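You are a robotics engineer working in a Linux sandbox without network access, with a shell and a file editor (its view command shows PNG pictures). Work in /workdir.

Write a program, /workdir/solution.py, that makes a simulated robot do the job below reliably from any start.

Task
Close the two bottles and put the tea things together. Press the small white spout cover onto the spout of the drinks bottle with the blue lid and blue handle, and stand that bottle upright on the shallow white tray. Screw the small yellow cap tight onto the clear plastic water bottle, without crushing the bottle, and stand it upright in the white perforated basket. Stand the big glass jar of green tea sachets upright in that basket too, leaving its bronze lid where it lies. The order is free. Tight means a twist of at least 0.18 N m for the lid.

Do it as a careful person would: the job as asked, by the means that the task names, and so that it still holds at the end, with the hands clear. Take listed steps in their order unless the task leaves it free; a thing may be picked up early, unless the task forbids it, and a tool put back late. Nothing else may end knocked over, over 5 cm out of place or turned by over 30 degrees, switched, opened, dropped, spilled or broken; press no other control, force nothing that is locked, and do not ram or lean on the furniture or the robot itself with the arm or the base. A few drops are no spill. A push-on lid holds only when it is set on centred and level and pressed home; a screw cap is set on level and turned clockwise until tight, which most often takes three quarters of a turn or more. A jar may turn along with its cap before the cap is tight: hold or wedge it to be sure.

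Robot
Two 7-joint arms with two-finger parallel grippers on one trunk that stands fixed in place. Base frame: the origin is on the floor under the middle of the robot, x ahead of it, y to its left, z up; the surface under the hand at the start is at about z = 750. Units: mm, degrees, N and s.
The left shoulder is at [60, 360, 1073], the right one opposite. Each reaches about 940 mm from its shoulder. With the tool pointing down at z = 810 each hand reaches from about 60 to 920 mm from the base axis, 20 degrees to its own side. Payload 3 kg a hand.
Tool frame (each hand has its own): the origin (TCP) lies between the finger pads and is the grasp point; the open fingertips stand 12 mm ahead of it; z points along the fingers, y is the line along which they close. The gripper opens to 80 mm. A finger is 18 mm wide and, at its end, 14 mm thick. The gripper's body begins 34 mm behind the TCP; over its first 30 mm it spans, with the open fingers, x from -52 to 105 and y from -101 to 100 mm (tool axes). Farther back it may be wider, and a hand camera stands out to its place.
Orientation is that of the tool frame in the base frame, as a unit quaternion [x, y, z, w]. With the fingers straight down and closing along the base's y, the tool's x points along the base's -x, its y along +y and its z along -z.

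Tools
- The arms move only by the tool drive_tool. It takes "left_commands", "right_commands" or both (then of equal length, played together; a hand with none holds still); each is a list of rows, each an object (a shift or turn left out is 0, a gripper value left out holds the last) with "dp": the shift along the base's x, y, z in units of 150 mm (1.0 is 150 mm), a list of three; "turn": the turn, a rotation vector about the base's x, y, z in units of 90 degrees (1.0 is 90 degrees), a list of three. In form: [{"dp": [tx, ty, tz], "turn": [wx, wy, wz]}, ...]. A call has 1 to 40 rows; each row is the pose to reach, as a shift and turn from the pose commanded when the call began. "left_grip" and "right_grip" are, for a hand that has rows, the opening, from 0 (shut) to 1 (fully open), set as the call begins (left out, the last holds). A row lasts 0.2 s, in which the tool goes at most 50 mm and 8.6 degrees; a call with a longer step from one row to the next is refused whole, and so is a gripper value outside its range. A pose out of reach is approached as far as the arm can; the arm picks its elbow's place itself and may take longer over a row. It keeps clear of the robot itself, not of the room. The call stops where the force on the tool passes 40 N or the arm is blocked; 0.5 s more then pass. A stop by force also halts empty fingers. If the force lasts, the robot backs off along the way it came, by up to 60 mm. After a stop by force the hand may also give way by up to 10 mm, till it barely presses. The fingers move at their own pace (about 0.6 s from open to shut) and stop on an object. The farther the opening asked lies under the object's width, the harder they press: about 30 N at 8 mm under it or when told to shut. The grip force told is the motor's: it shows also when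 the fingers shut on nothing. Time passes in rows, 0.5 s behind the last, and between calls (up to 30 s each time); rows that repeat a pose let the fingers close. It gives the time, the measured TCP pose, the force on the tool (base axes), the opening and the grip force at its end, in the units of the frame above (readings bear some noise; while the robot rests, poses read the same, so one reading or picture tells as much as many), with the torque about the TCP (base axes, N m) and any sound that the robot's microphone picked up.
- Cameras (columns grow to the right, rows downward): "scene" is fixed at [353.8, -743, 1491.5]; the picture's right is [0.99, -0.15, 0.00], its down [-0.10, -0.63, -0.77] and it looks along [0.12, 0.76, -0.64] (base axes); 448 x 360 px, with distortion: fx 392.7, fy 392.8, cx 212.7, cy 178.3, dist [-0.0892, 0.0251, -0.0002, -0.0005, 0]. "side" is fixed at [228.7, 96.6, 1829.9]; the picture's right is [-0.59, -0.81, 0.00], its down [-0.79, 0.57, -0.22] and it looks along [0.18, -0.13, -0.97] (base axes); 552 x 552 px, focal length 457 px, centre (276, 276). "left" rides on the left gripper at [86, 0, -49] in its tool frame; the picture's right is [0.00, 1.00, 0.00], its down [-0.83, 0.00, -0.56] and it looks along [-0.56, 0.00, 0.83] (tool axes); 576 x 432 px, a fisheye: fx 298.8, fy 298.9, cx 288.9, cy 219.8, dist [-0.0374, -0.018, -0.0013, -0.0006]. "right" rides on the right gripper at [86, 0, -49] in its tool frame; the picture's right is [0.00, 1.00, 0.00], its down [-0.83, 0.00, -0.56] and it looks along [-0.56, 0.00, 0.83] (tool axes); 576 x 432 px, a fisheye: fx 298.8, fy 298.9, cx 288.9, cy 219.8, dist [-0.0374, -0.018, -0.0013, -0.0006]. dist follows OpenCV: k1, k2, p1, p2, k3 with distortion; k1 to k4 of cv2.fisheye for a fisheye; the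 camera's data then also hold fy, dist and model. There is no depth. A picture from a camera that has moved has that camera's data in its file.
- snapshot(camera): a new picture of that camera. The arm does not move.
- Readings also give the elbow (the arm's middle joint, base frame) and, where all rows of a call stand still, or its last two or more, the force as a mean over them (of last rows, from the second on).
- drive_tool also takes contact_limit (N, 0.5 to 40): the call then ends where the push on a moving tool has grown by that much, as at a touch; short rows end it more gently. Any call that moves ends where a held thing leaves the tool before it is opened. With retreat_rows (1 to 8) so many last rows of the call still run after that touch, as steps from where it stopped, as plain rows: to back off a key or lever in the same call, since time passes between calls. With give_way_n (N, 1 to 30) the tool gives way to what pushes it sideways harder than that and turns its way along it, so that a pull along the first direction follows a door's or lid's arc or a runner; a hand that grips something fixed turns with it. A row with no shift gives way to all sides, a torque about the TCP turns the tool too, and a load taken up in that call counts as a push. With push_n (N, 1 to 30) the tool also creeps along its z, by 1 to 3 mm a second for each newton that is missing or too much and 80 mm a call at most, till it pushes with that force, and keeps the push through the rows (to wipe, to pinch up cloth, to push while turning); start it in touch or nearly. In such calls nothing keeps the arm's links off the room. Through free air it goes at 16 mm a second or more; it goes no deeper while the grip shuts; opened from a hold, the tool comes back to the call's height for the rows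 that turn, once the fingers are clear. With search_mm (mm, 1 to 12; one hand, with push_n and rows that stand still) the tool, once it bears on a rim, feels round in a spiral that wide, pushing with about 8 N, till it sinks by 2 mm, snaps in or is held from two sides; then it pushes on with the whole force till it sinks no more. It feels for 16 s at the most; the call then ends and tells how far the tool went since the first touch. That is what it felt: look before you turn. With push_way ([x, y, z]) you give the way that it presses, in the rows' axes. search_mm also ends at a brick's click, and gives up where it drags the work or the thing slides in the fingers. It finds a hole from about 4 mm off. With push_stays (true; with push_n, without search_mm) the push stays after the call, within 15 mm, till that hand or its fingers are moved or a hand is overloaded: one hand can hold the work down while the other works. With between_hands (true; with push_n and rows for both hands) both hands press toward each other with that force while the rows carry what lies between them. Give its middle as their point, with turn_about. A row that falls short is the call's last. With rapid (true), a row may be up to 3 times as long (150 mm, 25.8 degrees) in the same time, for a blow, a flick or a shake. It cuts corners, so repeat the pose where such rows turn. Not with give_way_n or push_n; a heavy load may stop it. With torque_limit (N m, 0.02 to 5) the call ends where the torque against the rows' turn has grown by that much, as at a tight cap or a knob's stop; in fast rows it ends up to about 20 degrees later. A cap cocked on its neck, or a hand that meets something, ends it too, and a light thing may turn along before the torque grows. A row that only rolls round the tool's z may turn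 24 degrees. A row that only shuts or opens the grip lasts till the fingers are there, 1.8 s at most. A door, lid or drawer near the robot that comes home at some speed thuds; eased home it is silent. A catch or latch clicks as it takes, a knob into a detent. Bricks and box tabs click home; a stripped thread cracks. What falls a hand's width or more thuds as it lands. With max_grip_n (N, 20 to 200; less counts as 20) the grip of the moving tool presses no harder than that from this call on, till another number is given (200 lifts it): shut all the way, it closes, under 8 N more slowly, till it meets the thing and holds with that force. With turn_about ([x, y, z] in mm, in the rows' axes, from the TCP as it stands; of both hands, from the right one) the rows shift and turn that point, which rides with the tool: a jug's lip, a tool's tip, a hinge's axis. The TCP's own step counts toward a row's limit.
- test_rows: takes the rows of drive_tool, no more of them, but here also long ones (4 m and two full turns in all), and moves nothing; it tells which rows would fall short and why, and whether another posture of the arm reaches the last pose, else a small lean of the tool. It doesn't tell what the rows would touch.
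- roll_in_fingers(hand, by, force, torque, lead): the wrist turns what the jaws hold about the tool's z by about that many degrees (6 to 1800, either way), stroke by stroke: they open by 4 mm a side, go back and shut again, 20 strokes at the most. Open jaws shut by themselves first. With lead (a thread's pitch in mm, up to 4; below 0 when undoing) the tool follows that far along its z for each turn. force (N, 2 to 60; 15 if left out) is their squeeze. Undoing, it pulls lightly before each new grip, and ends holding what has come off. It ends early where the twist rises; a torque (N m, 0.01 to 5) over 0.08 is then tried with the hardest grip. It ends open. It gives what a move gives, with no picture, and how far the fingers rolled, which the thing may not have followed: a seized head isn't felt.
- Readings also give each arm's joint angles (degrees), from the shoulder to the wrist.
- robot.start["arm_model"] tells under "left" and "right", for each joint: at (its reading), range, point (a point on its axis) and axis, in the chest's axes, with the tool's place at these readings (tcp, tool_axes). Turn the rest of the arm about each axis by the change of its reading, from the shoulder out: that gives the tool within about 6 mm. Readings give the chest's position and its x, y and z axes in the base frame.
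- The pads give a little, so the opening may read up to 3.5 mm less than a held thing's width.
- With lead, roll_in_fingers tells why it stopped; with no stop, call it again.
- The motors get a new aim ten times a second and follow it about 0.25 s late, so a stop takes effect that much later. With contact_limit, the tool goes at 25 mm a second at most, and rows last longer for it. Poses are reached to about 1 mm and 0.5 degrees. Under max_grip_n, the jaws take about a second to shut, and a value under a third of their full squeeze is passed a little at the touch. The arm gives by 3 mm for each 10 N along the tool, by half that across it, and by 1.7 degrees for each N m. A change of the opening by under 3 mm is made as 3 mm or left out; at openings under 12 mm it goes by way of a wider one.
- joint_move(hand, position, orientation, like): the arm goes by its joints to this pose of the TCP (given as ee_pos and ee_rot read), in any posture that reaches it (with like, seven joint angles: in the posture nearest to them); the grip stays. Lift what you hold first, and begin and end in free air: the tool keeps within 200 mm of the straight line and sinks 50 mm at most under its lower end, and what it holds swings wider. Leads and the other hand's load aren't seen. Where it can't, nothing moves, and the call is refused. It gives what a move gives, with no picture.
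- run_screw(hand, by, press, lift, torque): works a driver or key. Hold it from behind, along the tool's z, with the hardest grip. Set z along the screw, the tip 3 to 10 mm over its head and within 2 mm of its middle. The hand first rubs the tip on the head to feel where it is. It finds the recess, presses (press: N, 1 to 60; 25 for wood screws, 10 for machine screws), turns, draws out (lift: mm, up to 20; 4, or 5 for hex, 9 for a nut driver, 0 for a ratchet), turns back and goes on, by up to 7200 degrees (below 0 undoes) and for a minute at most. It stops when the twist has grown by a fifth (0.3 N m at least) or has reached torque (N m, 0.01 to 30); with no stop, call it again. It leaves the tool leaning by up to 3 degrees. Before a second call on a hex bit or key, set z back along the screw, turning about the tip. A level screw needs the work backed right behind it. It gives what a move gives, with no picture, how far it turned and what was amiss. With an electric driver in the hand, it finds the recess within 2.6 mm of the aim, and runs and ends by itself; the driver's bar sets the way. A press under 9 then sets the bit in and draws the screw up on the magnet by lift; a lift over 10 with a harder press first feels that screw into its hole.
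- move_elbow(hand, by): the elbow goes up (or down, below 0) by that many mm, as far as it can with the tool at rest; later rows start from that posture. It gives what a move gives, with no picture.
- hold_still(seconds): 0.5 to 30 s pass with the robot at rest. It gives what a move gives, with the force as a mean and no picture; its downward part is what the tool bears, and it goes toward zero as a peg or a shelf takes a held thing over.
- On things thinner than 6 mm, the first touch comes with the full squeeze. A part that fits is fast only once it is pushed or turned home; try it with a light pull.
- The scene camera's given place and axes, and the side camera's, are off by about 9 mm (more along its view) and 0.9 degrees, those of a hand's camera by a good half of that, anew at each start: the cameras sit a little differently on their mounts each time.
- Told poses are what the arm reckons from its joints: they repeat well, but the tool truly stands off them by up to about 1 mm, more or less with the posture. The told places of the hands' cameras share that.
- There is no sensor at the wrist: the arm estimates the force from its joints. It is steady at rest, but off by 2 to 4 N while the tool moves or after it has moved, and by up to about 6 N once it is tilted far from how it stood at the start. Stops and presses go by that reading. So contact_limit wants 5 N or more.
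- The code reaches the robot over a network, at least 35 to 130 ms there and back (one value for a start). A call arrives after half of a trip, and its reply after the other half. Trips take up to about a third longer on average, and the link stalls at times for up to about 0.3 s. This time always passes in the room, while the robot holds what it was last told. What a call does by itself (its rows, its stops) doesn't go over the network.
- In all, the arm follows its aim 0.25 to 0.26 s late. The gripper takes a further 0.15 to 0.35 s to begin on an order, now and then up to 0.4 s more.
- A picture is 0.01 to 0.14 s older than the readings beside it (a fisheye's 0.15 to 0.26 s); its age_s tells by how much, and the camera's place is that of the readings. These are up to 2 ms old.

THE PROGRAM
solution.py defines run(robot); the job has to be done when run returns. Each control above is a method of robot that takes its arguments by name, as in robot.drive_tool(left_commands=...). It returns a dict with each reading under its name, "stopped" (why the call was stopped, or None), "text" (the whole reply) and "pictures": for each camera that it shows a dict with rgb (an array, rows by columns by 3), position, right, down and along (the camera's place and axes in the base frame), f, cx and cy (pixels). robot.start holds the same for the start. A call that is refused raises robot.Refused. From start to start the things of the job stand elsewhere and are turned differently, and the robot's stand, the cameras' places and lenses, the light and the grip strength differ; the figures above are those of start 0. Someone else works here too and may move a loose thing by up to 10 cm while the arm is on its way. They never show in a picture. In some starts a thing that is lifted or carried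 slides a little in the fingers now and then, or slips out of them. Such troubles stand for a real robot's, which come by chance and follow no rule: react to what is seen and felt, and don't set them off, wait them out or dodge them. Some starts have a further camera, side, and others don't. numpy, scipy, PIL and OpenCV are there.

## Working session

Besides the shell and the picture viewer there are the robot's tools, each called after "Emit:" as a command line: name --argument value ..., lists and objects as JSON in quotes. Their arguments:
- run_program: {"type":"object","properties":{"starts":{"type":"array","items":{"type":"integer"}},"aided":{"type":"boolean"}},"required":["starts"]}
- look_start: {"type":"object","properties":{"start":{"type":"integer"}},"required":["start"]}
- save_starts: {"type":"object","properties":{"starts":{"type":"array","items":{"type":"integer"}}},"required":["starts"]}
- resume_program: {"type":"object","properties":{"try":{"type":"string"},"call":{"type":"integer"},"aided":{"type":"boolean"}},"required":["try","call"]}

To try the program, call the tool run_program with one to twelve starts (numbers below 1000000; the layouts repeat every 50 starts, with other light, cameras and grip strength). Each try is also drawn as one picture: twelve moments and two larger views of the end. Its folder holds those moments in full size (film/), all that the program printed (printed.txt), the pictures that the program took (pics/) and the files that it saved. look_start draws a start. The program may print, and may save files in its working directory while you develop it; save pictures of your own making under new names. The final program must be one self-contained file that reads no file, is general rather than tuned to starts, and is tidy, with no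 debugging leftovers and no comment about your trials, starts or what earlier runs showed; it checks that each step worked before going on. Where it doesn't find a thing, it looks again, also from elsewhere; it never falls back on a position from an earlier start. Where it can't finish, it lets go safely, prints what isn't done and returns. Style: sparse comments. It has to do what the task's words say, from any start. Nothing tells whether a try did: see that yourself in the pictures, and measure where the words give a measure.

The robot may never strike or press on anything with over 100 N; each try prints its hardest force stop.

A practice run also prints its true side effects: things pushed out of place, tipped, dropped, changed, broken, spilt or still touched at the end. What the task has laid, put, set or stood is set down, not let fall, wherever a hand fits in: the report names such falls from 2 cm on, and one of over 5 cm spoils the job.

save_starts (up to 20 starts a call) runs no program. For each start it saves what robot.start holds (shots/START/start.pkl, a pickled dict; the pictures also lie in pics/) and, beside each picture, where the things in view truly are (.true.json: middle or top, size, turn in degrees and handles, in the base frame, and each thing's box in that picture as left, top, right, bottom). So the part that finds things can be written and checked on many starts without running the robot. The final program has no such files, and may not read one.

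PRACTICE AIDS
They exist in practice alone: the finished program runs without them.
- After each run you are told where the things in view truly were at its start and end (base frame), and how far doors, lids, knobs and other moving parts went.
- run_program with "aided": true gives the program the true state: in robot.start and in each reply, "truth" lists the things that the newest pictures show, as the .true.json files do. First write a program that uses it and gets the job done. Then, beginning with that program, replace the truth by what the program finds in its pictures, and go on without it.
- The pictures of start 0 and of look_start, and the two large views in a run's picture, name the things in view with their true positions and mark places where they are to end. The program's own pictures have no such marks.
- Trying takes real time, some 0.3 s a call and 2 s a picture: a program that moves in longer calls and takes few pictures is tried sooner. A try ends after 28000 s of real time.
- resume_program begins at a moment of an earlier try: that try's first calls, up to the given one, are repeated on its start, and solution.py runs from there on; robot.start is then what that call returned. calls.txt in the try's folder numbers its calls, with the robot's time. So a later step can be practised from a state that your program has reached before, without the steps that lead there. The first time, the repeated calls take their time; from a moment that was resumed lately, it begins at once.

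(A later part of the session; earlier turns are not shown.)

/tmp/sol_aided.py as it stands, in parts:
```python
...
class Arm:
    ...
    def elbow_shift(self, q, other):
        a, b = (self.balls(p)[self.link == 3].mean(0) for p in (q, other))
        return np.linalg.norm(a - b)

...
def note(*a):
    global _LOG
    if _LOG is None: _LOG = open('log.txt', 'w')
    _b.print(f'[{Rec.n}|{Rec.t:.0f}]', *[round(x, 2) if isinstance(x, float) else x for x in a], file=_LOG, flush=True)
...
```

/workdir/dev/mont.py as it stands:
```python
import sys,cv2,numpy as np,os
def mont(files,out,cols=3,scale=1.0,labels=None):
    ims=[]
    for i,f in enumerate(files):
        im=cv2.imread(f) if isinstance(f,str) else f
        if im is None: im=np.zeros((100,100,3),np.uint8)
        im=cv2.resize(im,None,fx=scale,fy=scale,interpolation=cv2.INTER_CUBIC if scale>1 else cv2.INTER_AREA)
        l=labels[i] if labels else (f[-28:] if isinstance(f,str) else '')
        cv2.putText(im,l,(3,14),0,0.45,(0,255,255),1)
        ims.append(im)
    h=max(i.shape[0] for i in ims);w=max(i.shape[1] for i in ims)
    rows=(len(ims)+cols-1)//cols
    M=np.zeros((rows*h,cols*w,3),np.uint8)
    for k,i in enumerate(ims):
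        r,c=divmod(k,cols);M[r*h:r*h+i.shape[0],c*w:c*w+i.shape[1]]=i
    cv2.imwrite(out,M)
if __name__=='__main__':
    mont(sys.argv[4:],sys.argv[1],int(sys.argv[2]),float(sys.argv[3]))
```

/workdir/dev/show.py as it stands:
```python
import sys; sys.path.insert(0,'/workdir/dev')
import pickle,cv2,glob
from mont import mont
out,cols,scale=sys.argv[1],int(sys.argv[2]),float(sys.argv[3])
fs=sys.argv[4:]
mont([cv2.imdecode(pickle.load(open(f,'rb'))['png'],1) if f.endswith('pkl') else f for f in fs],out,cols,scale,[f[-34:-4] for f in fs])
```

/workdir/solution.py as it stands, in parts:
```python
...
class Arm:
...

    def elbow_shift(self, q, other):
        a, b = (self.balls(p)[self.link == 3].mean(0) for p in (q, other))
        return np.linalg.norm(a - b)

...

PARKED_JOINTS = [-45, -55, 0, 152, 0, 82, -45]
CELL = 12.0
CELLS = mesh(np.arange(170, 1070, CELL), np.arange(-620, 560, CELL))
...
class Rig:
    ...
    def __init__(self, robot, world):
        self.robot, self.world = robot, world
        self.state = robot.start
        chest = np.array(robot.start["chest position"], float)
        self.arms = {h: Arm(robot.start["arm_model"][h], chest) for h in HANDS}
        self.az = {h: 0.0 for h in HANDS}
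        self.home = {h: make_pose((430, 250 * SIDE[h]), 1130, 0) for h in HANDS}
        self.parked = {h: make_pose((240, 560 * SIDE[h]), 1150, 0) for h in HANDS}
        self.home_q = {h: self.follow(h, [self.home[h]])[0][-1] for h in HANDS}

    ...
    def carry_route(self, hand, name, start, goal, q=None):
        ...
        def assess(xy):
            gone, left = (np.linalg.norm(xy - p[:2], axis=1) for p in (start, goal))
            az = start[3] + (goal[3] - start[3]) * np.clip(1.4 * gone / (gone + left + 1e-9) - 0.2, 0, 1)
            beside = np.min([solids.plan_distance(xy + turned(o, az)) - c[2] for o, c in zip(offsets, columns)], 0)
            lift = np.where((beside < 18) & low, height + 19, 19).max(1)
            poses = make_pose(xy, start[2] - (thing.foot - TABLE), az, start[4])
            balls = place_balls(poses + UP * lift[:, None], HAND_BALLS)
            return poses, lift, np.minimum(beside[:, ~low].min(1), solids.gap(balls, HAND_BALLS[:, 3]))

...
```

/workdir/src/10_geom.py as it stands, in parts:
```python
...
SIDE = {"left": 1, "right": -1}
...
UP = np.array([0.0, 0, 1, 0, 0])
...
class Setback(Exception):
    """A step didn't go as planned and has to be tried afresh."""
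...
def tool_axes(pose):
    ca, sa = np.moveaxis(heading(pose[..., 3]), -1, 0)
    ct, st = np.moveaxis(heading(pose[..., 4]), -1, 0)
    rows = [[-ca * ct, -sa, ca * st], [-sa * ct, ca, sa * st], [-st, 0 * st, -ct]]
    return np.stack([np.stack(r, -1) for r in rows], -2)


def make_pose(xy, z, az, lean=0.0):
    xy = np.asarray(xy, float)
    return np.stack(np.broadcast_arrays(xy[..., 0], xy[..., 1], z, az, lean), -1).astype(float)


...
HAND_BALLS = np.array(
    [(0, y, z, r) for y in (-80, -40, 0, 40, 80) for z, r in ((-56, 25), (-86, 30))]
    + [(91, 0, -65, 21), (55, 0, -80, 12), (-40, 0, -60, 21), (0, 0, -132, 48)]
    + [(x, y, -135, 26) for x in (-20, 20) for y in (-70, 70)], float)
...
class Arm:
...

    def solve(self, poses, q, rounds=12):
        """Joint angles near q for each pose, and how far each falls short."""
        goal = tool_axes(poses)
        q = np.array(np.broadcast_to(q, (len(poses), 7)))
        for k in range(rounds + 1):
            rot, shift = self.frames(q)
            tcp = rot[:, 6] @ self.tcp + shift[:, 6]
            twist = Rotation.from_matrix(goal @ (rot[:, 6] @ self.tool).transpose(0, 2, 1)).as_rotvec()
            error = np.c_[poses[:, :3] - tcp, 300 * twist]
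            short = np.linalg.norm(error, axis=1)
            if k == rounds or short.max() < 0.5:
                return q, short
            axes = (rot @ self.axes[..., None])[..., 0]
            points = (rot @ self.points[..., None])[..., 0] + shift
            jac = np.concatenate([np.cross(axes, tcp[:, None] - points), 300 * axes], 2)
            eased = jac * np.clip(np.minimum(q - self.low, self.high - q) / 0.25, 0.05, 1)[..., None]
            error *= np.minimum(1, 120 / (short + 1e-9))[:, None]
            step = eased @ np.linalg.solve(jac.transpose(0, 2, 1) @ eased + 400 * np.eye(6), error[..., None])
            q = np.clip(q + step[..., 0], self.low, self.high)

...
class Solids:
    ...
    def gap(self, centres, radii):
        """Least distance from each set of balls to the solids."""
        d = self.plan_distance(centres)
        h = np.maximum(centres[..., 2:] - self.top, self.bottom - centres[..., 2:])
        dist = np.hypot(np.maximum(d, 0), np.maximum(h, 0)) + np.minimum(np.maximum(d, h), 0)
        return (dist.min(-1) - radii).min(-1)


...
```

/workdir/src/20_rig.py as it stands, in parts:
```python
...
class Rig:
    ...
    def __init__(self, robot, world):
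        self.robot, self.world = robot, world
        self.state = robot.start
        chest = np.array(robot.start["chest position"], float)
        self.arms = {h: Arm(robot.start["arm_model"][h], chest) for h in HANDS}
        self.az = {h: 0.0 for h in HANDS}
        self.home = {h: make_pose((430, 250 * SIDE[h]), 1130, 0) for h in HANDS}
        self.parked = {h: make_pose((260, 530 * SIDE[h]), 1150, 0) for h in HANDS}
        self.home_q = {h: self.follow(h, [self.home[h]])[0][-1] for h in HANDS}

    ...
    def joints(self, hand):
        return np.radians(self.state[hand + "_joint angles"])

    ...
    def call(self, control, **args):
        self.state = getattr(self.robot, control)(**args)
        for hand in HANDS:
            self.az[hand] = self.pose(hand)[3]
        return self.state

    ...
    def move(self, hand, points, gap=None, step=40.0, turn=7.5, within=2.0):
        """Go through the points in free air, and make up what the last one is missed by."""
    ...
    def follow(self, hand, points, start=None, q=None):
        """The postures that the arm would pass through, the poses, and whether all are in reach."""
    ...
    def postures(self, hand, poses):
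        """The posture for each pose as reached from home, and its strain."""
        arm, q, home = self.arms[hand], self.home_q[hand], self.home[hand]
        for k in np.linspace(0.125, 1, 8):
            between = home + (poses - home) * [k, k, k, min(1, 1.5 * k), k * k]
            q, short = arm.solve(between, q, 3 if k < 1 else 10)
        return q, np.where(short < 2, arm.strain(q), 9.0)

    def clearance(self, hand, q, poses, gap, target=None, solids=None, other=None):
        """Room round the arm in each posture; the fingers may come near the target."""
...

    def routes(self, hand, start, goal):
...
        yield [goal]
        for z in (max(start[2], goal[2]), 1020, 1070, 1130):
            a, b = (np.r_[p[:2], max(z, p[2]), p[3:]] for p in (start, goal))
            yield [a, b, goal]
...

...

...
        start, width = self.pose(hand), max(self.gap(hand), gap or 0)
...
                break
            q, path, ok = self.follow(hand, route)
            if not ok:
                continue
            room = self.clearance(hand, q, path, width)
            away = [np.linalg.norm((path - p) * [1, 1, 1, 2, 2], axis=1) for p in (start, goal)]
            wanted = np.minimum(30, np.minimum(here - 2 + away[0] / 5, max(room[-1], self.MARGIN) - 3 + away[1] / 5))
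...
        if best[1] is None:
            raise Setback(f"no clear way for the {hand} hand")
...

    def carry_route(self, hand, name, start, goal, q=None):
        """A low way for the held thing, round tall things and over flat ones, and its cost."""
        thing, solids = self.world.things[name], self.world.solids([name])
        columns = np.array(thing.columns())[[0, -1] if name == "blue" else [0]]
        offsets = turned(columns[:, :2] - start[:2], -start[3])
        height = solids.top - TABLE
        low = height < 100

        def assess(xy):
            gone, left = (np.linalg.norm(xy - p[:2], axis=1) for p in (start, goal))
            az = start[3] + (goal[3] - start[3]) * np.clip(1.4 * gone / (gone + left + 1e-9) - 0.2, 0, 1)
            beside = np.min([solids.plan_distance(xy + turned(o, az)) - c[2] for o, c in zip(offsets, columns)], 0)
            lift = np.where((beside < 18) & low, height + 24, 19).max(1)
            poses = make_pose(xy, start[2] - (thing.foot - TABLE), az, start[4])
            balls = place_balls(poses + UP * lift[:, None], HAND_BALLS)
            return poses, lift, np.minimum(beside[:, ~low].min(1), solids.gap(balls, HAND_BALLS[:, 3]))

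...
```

```bash
cd /workdir; sed -n 1,200p src/20_rig.py | grep -n "def \|^class\|^[A-Z]" ; python3 - <<'E'
s=open('src/20_rig.py').read()
a=s.index("    def routes("); b=s.index("    def carry_route(")
s=s[:a]+'''    def routes(self, hand, start, goal):
        """Ways from start to goal, the plain ones first."""
        yield [goal]
        for z in (max(start[2], goal[2]), 1020, 1070, 1130):
            a, b = (np.r_[p[:2], max(z, p[2]), p[3:]] for p in (start, goal))
            yield [a, b, goal]
        yield [a, self.home[hand], b, goal]
        rng, detours = np.random.default_rng(0), []
        for _ in range(150):
            a, b = (p + UP * rng.uniform(0, 60) + np.r_[-rng.uniform(0, 130) * tool_axes(p)[:, 2], 0, 0]
                    * (p[2] < 1120) for p in (start, goal))
            x, y, z, turn, lean = rng.uniform((330, 0, 1050, -0.3, -0.5), (600, 520, 1140, 1.3, 1))
            hub = make_pose((x, y * SIDE[hand]), z, start[3] + np.clip(turn, 0, 1) * (goal[3] - start[3]),
                            max(lean, 0) * (start[4] + goal[4]))
            detours.append([a, hub, b, goal])
        yield from sorted(detours, key=lambda route: np.linalg.norm(np.diff([start] + route, axis=0), axis=1).sum())

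    def drift(self, hand, q, pose):
        """How far the shoulder and wrist are turned from their usual posture for this pose."""
        return np.degrees(np.abs(q - self.postures(hand, pose[None])[0][0]))[[0, 2, 4]].max()

    def travel(self, hand, goal, gap=None):
        """Go to the goal by a clear route, if possible one that ends in the usual posture."""
        start, width = self.pose(hand), max(self.gap(hand), gap or 0)
        here = self.clearance(hand, self.joints(hand), start, width)
        allowed = max(45, self.drift(hand, self.joints(hand), start) + 10)
        best = (-np.inf, None)
        for count, route in enumerate(self.routes(hand, start, goal)):
            if best[0] >= 0 or (count > 50 and best[0] > -25):
                break
            q, path, ok = self.follow(hand, route)
            if not ok:
                continue
            room = self.clearance(hand, q, path, width)
            away = [np.linalg.norm((path - p) * [1, 1, 1, 2, 2], axis=1) for p in (start, goal)]
            wanted = np.minimum(30, np.minimum(here - 2 + away[0] / 5, max(room[-1], self.MARGIN) - 3 + away[1] / 5))
            if (room > min(here - 2, 4)).all():
                score = min(0, (room - wanted).min()) - max(0, self.drift(hand, q[-1], goal) - allowed) / 5
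                best = max(best, (score, route), key=lambda option: option[0])
        if best[1] is None:
            raise Setback(f"no clear way for the {hand} hand")
        self.move(hand, best[1], gap)

    def unwind(self, hand):
        """Undo the drift of the shoulder where the upper arm is upright, so that the tool stays put."""
        pose = make_pose((560, 130 * SIDE[hand]), 1130, 0)
        self.travel(hand, pose)
        self.call("move_elbow", hand=hand, by=400)
        usual = self.postures(hand, pose[None])[0][0]
        balls = self.arms[hand].balls(np.linspace(self.joints(hand), usual, 12))[:, -len(HAND_BALLS):]
        note('unwind', np.degrees(self.joints(hand)), np.abs(balls - balls[0]).max())  #D
        if np.abs(balls - balls[0]).max() < 45:
            self.call("joint_move", hand=hand, position=pose[:3].tolist(), orientation=[0, 1, 0, 0],
                      like=np.degrees(usual).tolist())

    def park(self, hand):
        if np.abs(self.pose(hand) - self.parked[hand]).max() > 10:
            if self.drift(hand, self.joints(hand), self.pose(hand)) > 40:
                with suppress(Setback, self.robot.Refused):
                    self.unwind(hand)
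            self.travel(hand, self.parked[hand])

'''+s[b:]
s=s.replace("PARKED_JOINTS = [-45, -55, 0, 152, 0, 82, -45]\n","")
s=s.replace("make_pose((240, 560 * SIDE[h]), 1150, 0)","make_pose((260, 530 * SIDE[h]), 1150, 0)")
s=s.replace("height + 19, 19)","height + 24, 19)")
open('src/20_rig.py','w').write(s)
s=open('src/10_geom.py').read()
a=s.index("    def elbow_shift("); b=s.index("    def solve(")
s=s[:a]+s[b:]
open('src/10_geom.py','w').write(s)
E
python3 dev/show.py view/a.png 4 0.8 runs/016_start3/v0[0-3]*first.pkl runs/016_start3/v*survey.pkl
```

```text
3:PARKED_JOINTS = [-45, -55, 0, 152, 0, 82, -45]
4:CELL = 12.0
5:CELLS = mesh(np.arange(170, 1070, CELL), np.arange(-620, 560, CELL))
6:LINKS = cKDTree(CELLS).query_pairs(2.3 * CELL, output_type="ndarray").T
9:def cheapest_path(toll, start, goal):
26:class Rig:
31:    def __init__(self, robot, world):
41:    def pose(self, hand):
47:    def joints(self, hand):
50:    def gap(self, hand):
53:    def force(self, hand):
56:    def twist(self, hand):
59:    def heard(self):
62:    def call(self, control, **args):
68:    def drive(self, hand, poses, gap=None, **options):
87:    def stay(self, hand, rows, gap=None, **options):
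91:    def grip(self, hand, gap, **options):
95:    def move(self, hand, points, gap=None, step=40.0, turn=7.5, within=2.0):
110:    def feel(self, hand, goal, limit=7.0, step=5.0):
115:    def follow(self, hand, points, start=None, q=None):
128:    def postures(self, hand, poses):
136:    def clearance(self, hand, q, poses, gap, target=None, solids=None, other=None):
150:    def rate(self, hand, poses, gap, rise=60.0, **context):
167:    def routes(self, hand, start, goal):
182:    def travel(self, hand, goal, gap=None, within=2.0):
```

```bash
cd /workdir; grep -n "def unwind\|def drift\|def routes\|PARKED_JOINTS\|elbow_shift" src/*.py; ls -la view/a.png
```

```text
src/20_rig.py:166:    def routes(self, hand, start, goal):
src/20_rig.py:183:    def drift(self, hand, q, pose):
src/20_rig.py:209:    def unwind(self, hand):
-rw-r--r-- 1 agent agent 3000761 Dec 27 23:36 view/a.png
```

View /workdir/view/a.png

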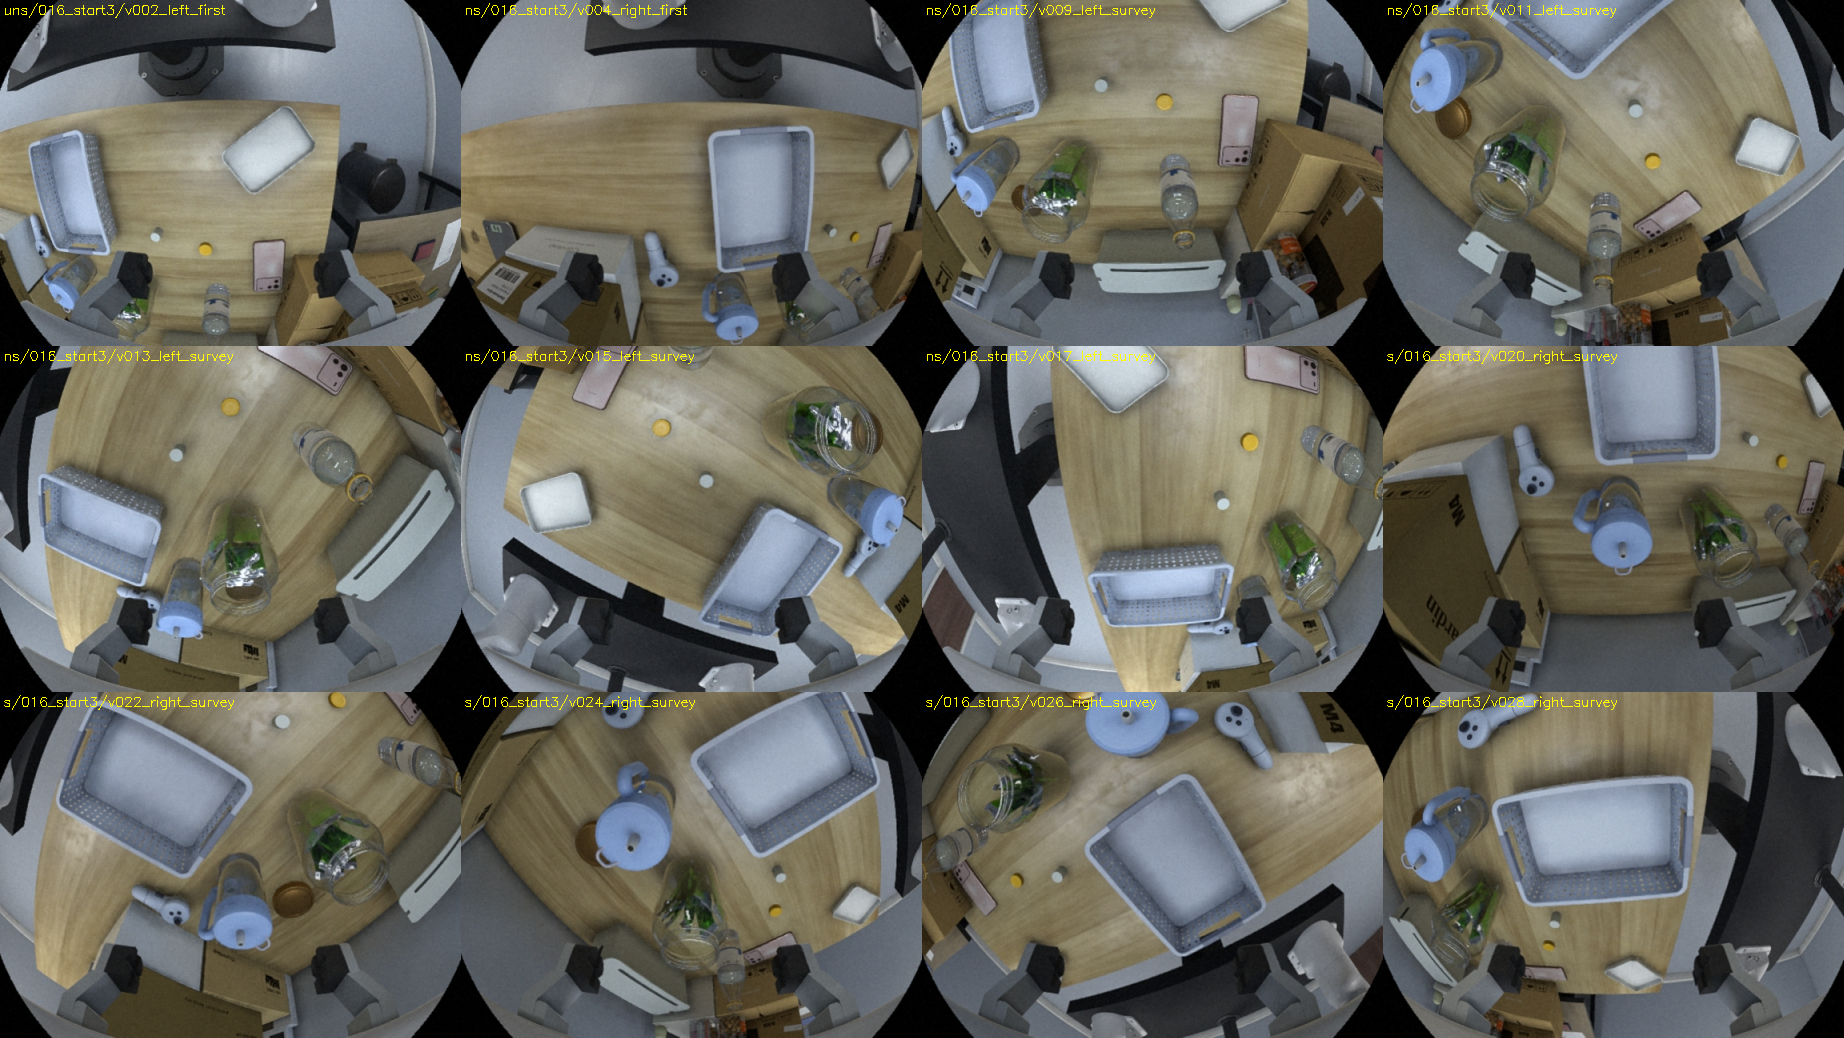

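```bash
cd /workdir; ls; ls src dev runs; cat src/10_geom.py
```

```text
dev
pics
runs
shots
solution.py
src
start0
view
dev:
base.py
cal.py
e1.py
e10.py
e11.py
e12.py
e2.py
e3.py
e4.py
e5.py
e6.py
e7.py
e8.py
e9.py
kin.py
lg.sh
meas.py
mk.sh
mont.py
off.py
plan0.py
prelude.py
setup0.py
show.py
summ.py
t1.py
t2.py
t3.py
t4.py
teyes.py
vis0.py

runs:
003_start0
004_start17
004_start5
005_start0
006_start0
007_start0
008_start0
009_start0
010_start0
011_start0
012_start0
013_start0
014_start0
014_start17
015_start0
016_start1
016_start2
016_start3
016_start4
016_start5
016_start6
016_start7
016_start8

src:
10_geom.py
20_rig.py
40_job.py
"""Close the two bottles and put the tea things together. Units: mm, degrees, N.

A hand pose is [x, y, z, heading, lean]: the tool leans from straight down toward
its heading, so the line along which the fingers close always stays level.
"""
from contextlib import suppress

import cv2
import numpy as np
from scipy.optimize import least_squares, minimize
from scipy.sparse import csr_matrix
from scipy.sparse.csgraph import dijkstra
from scipy.spatial import cKDTree
from scipy.spatial.transform import Rotation

TABLE = 750.0
HANDS = ("left", "right")
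SIDE = {"left": 1, "right": -1}
OTHER = {"left": "right", "right": "left"}
UP = np.array([0.0, 0, 1, 0, 0])

# Upright things as stacks of (radius, height of the top).
ROUND = {
    "water": [(33, 145), (26, 170), (17, 216)],
    "jar": [(63, 162), (51, 175), (42, 200)],
    "blue": [(43, 172), (20, 194)],
    "cap": [(16, 13)],
    "cover": [(12, 31)],
}
# Open containers as (length, width, height of the rim, height of the floor).
BOXES = {"basket": (287, 199, 81, 3), "tray": (170, 110, 22, 4)}
JAR_RIM = 39.0
RING_Z, MOUTH_Z = 199.5, 213.0
LID_Z, SPOUT_Z = 171.0, 193.0

# Room to leave for the clutter round the work area, from the table's near left corner:
# (x from, x to, y from, y to, height of the underside, height of the top).
CLUTTER = [
    (365, 900, -105, 300, 0, 155),
    (530, 900, -102, 300, 0, 290),
    (620, 900, -125, 300, 0, 290),
    (385, 900, -10, 300, 0, 545),
    (365, 740, -115, 300, 510, 565),
    (670, 900, -460, -125, 0, 125),
    (290, 900, -1300, -880, 0, 160),
    (300, 900, -1300, -880, 0, 420),
    (855, 1000, -1500, 500, 0, 1000),
]


class Setback(Exception):
    """A step didn't go as planned and has to be tried afresh."""


def unit(v):
    return v / np.linalg.norm(v, axis=-1, keepdims=True)


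def heading(angle):
    a = np.radians(angle)
    return np.stack([np.cos(a), np.sin(a)], -1)


def turned(xy, angle):
    c, s = np.moveaxis(heading(angle), -1, 0)
    x, y = np.moveaxis(np.asarray(xy, float), -1, 0)
    return np.stack([c * x - s * y, s * x + c * y], -1)


def wrap(angle, period=360.0):
    return (angle + period / 2) % period - period / 2


def tool_axes(pose):
    ca, sa = np.moveaxis(heading(pose[..., 3]), -1, 0)
    ct, st = np.moveaxis(heading(pose[..., 4]), -1, 0)
    rows = [[-ca * ct, -sa, ca * st], [-sa * ct, ca, sa * st], [-st, 0 * st, -ct]]
    return np.stack([np.stack(r, -1) for r in rows], -2)


def make_pose(xy, z, az, lean=0.0):
    xy = np.asarray(xy, float)
    return np.stack(np.broadcast_arrays(xy[..., 0], xy[..., 1], z, az, lean), -1).astype(float)


def mesh(*axes):
    return np.stack(np.meshgrid(*axes, indexing="ij"), -1).reshape(-1, len(axes)).astype(float)


def sample_path(points, step, turn):
    out = []
    for a, b in zip(points[:-1], points[1:]):
        n = max(1, int(np.ceil(max(np.linalg.norm((b - a)[:3]) / step, np.linalg.norm((b - a)[3:]) / turn))))
        out.extend(a + (b - a) * k / n for k in range(1, n + 1))
    return np.array(out)


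# Balls (x, y, z, radius) that cover the hand, in the tool frame.
HAND_BALLS = np.array(
    [(0, y, z, r) for y in (-80, -40, 0, 40, 80) for z, r in ((-56, 25), (-86, 30))]
    + [(91, 0, -65, 21), (55, 0, -80, 12), (-40, 0, -60, 21), (0, 0, -132, 48)]
    + [(x, y, -135, 26) for x in (-20, 20) for y in (-70, 70)], float)


def finger_balls(gap):
    return np.array([(0, s * (gap / 2 + y), z, r) for s in (-1, 1) for y, z, r in ((7, 3, 10), (16, -21, 13))])


def place_balls(poses, balls):
    return poses[..., None, :3] + np.einsum("...ij,bj->...bi", tool_axes(poses), balls[:, :3])


class Arm:
    """Kinematics of one arm and balls that cover its links."""

    def __init__(self, model, chest):
        self.rest = np.radians(model["at"])
        self.low, self.high = np.radians(model["range"]).T
        self.points = np.array(model["point"], float) + chest
        self.axes = unit(np.array(model["axis"], float))
        self.tcp = np.array(model["tcp"], float) + chest
        self.tool = Rotation.from_matrix(np.array(model["tool_axes"]).T).as_matrix()
        self.cross = np.cross(np.eye(3), self.axes[:, None])
        shoulder, _, upper, elbow, wrist = self.points[:5]
        hinge, inward = (a * np.sign(-a[1] * shoulder[1]) for a in self.axes[[3, 5]])
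        fore = self.axes[4] * np.sign(self.axes[4] @ (wrist - elbow))
        balls = [(2, shoulder + (upper - shoulder) * k, 66) for k in (0.3, 0.55, 0.8)]
        balls += [(3, elbow + hinge * k, 62) for k in (-55, 0, 55)]
        balls += [(4, wrist - fore * k + inward * s, r) for k, s, r in
                  ((300, 0, 62), (240, 0, 62), (180, 45, 52), (125, 88, 36), (70, 88, 38), (0, 70, 60))]
        balls += [(5, wrist, 58)]
        balls += [(5, self.tcp - self.tool[:, 2] * k, r) for k, r in ((255, 50), (215, 54), (170, 48))]
        balls += [(6, self.tcp + self.tool @ b[:3], b[3]) for b in HAND_BALLS]
        self.link, self.centres, self.radii = (np.array(c) for c in zip(*balls))

    def frames(self, q):
        d = (q - self.rest)[..., None, None]
        joint = np.eye(3) + np.sin(d) * self.cross + (1 - np.cos(d)) * (self.cross @ self.cross)
        rot, shift = np.empty(joint.shape), np.empty(joint.shape[:-1])
        r, t = np.eye(3), np.zeros(3)
        for i, p in enumerate(self.points):
            j = joint[..., i, :, :]
            t = t + (r @ (p - j @ p)[..., None])[..., 0]
            r = r @ j
            rot[..., i, :, :], shift[..., i, :] = r, t
        return rot, shift

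    def balls(self, q):
        rot, shift = self.frames(q)
        return (rot[..., self.link, :, :] @ self.centres[..., None])[..., 0] + shift[..., self.link, :]

    def solve(self, poses, q, rounds=12):
        """Joint angles near q for each pose, and how far each falls short."""
        goal = tool_axes(poses)
        q = np.array(np.broadcast_to(q, (len(poses), 7)))
        for k in range(rounds + 1):
            rot, shift = self.frames(q)
            tcp = rot[:, 6] @ self.tcp + shift[:, 6]
            twist = Rotation.from_matrix(goal @ (rot[:, 6] @ self.tool).transpose(0, 2, 1)).as_rotvec()
            error = np.c_[poses[:, :3] - tcp, 300 * twist]
            short = np.linalg.norm(error, axis=1)
            if k == rounds or short.max() < 0.5:
                return q, short
            axes = (rot @ self.axes[..., None])[..., 0]
            points = (rot @ self.points[..., None])[..., 0] + shift
            jac = np.concatenate([np.cross(axes, tcp[:, None] - points), 300 * axes], 2)
            eased = jac * np.clip(np.minimum(q - self.low, self.high - q) / 0.25, 0.05, 1)[..., None]
            error *= np.minimum(1, 120 / (short + 1e-9))[:, None]
            step = eased @ np.linalg.solve(jac.transpose(0, 2, 1) @ eased + 400 * np.eye(6), error[..., None])
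            q = np.clip(q + step[..., 0], self.low, self.high)

    def strain(self, q):
        """0 for an easy posture, 1 at full stretch or at a joint's end."""
        spare = np.degrees(np.minimum(q - self.low, self.high - q)).min(-1)
        return np.maximum(np.clip((60 - np.degrees(q[..., 3])) / 28, 0, 2), np.clip((24 - spare) / 20, 0, 2))


class Thing:
    """Where something stands; `grip` is the point it is taken by, from its axis."""

    def __init__(self, name, xy, yaw=0.0, foot=TABLE, grip=(0.0, 0.0)):
        self.name, self.yaw, self.foot = name, float(yaw), float(foot)
        self.xy, self.grip = np.array(xy, float), np.array(grip, float)

    def columns(self):
        """Upright cylinders (x, y, radius, top) round the thing."""
        out = [(*self.xy, r, self.foot + h) for r, h in ROUND[self.name]]
        if self.name == "blue":
            out.append((*(self.xy + 64 * heading(self.yaw)), 22, self.foot + 155))
        return out

    def local(self, xy):
        return turned(np.asarray(xy) - self.xy, -self.yaw)


class Solids:
    """Upright rounded boxes: (x, y, yaw, half length, half width, rounding, bottom, top)."""

    def __init__(self, rows):
        rows = np.array(rows, float).reshape(-1, 8)
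        self.x, self.y, yaw, self.hx, self.hy, self.rounding, self.bottom, self.top = rows.T
        self.cos, self.sin = heading(yaw).T

    def plan_distance(self, xy):
        dx, dy = xy[..., :1] - self.x, xy[..., 1:2] - self.y
        u = np.abs(self.cos * dx + self.sin * dy) - self.hx
        v = np.abs(self.cos * dy - self.sin * dx) - self.hy
        return np.hypot(np.maximum(u, 0), np.maximum(v, 0)) + np.minimum(np.maximum(u, v), 0) - self.rounding

    def gap(self, centres, radii):
        """Least distance from each set of balls to the solids."""
        d = self.plan_distance(centres)
        h = np.maximum(centres[..., 2:] - self.top, self.bottom - centres[..., 2:])
        dist = np.hypot(np.maximum(d, 0), np.maximum(h, 0)) + np.minimum(np.maximum(d, h), 0)
        return (dist.min(-1) - radii).min(-1)


class World:
    """What is known of the table and the things on it."""

    def __init__(self):
        self.things = {}
        self.corner = None
        self.litter = []

    def solids(self, without=(), extra=()):
        rows = []
        for t in [t for t in self.things.values() if t.name not in without] + list(extra):
            if t.name in BOXES:
                length, width, height, _ = BOXES[t.name]
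                rows.append((*t.xy, t.yaw, length / 2 - 15, width / 2 - 15, 15, 0, TABLE + height))
            else:
                rows += [(x, y, 0, 0, 0, r, 0, top) for x, y, r, top in t.columns()]
        if self.corner is not None:
            cx, cy = self.corner
            rows += [(cx + (x0 + x1) / 2, cy + (y0 + y1) / 2, 0, (x1 - x0) / 2, (y1 - y0) / 2, 0,
                      TABLE + z0, TABLE + z1) for x0, x1, y0, y1, z0, z1 in CLUTTER]
        return Solids(rows + self.litter + [(0, 0, 0, 0, 0, 0, -1, 0)])

    def free_spots(self, radius, without=(), step=25):
        """Places on the bare table with room for a thing of this radius, and the room to spare."""
        cx, cy = self.corner
        spots = mesh(np.arange(cx + radius + 50, cx + 650, step), np.arange(cy - 850, cy - radius - 50, step))
        spare = self.solids(without).plan_distance(spots).min(-1) - radius
        return spots[spare > 20], spare[spare > 20]
```

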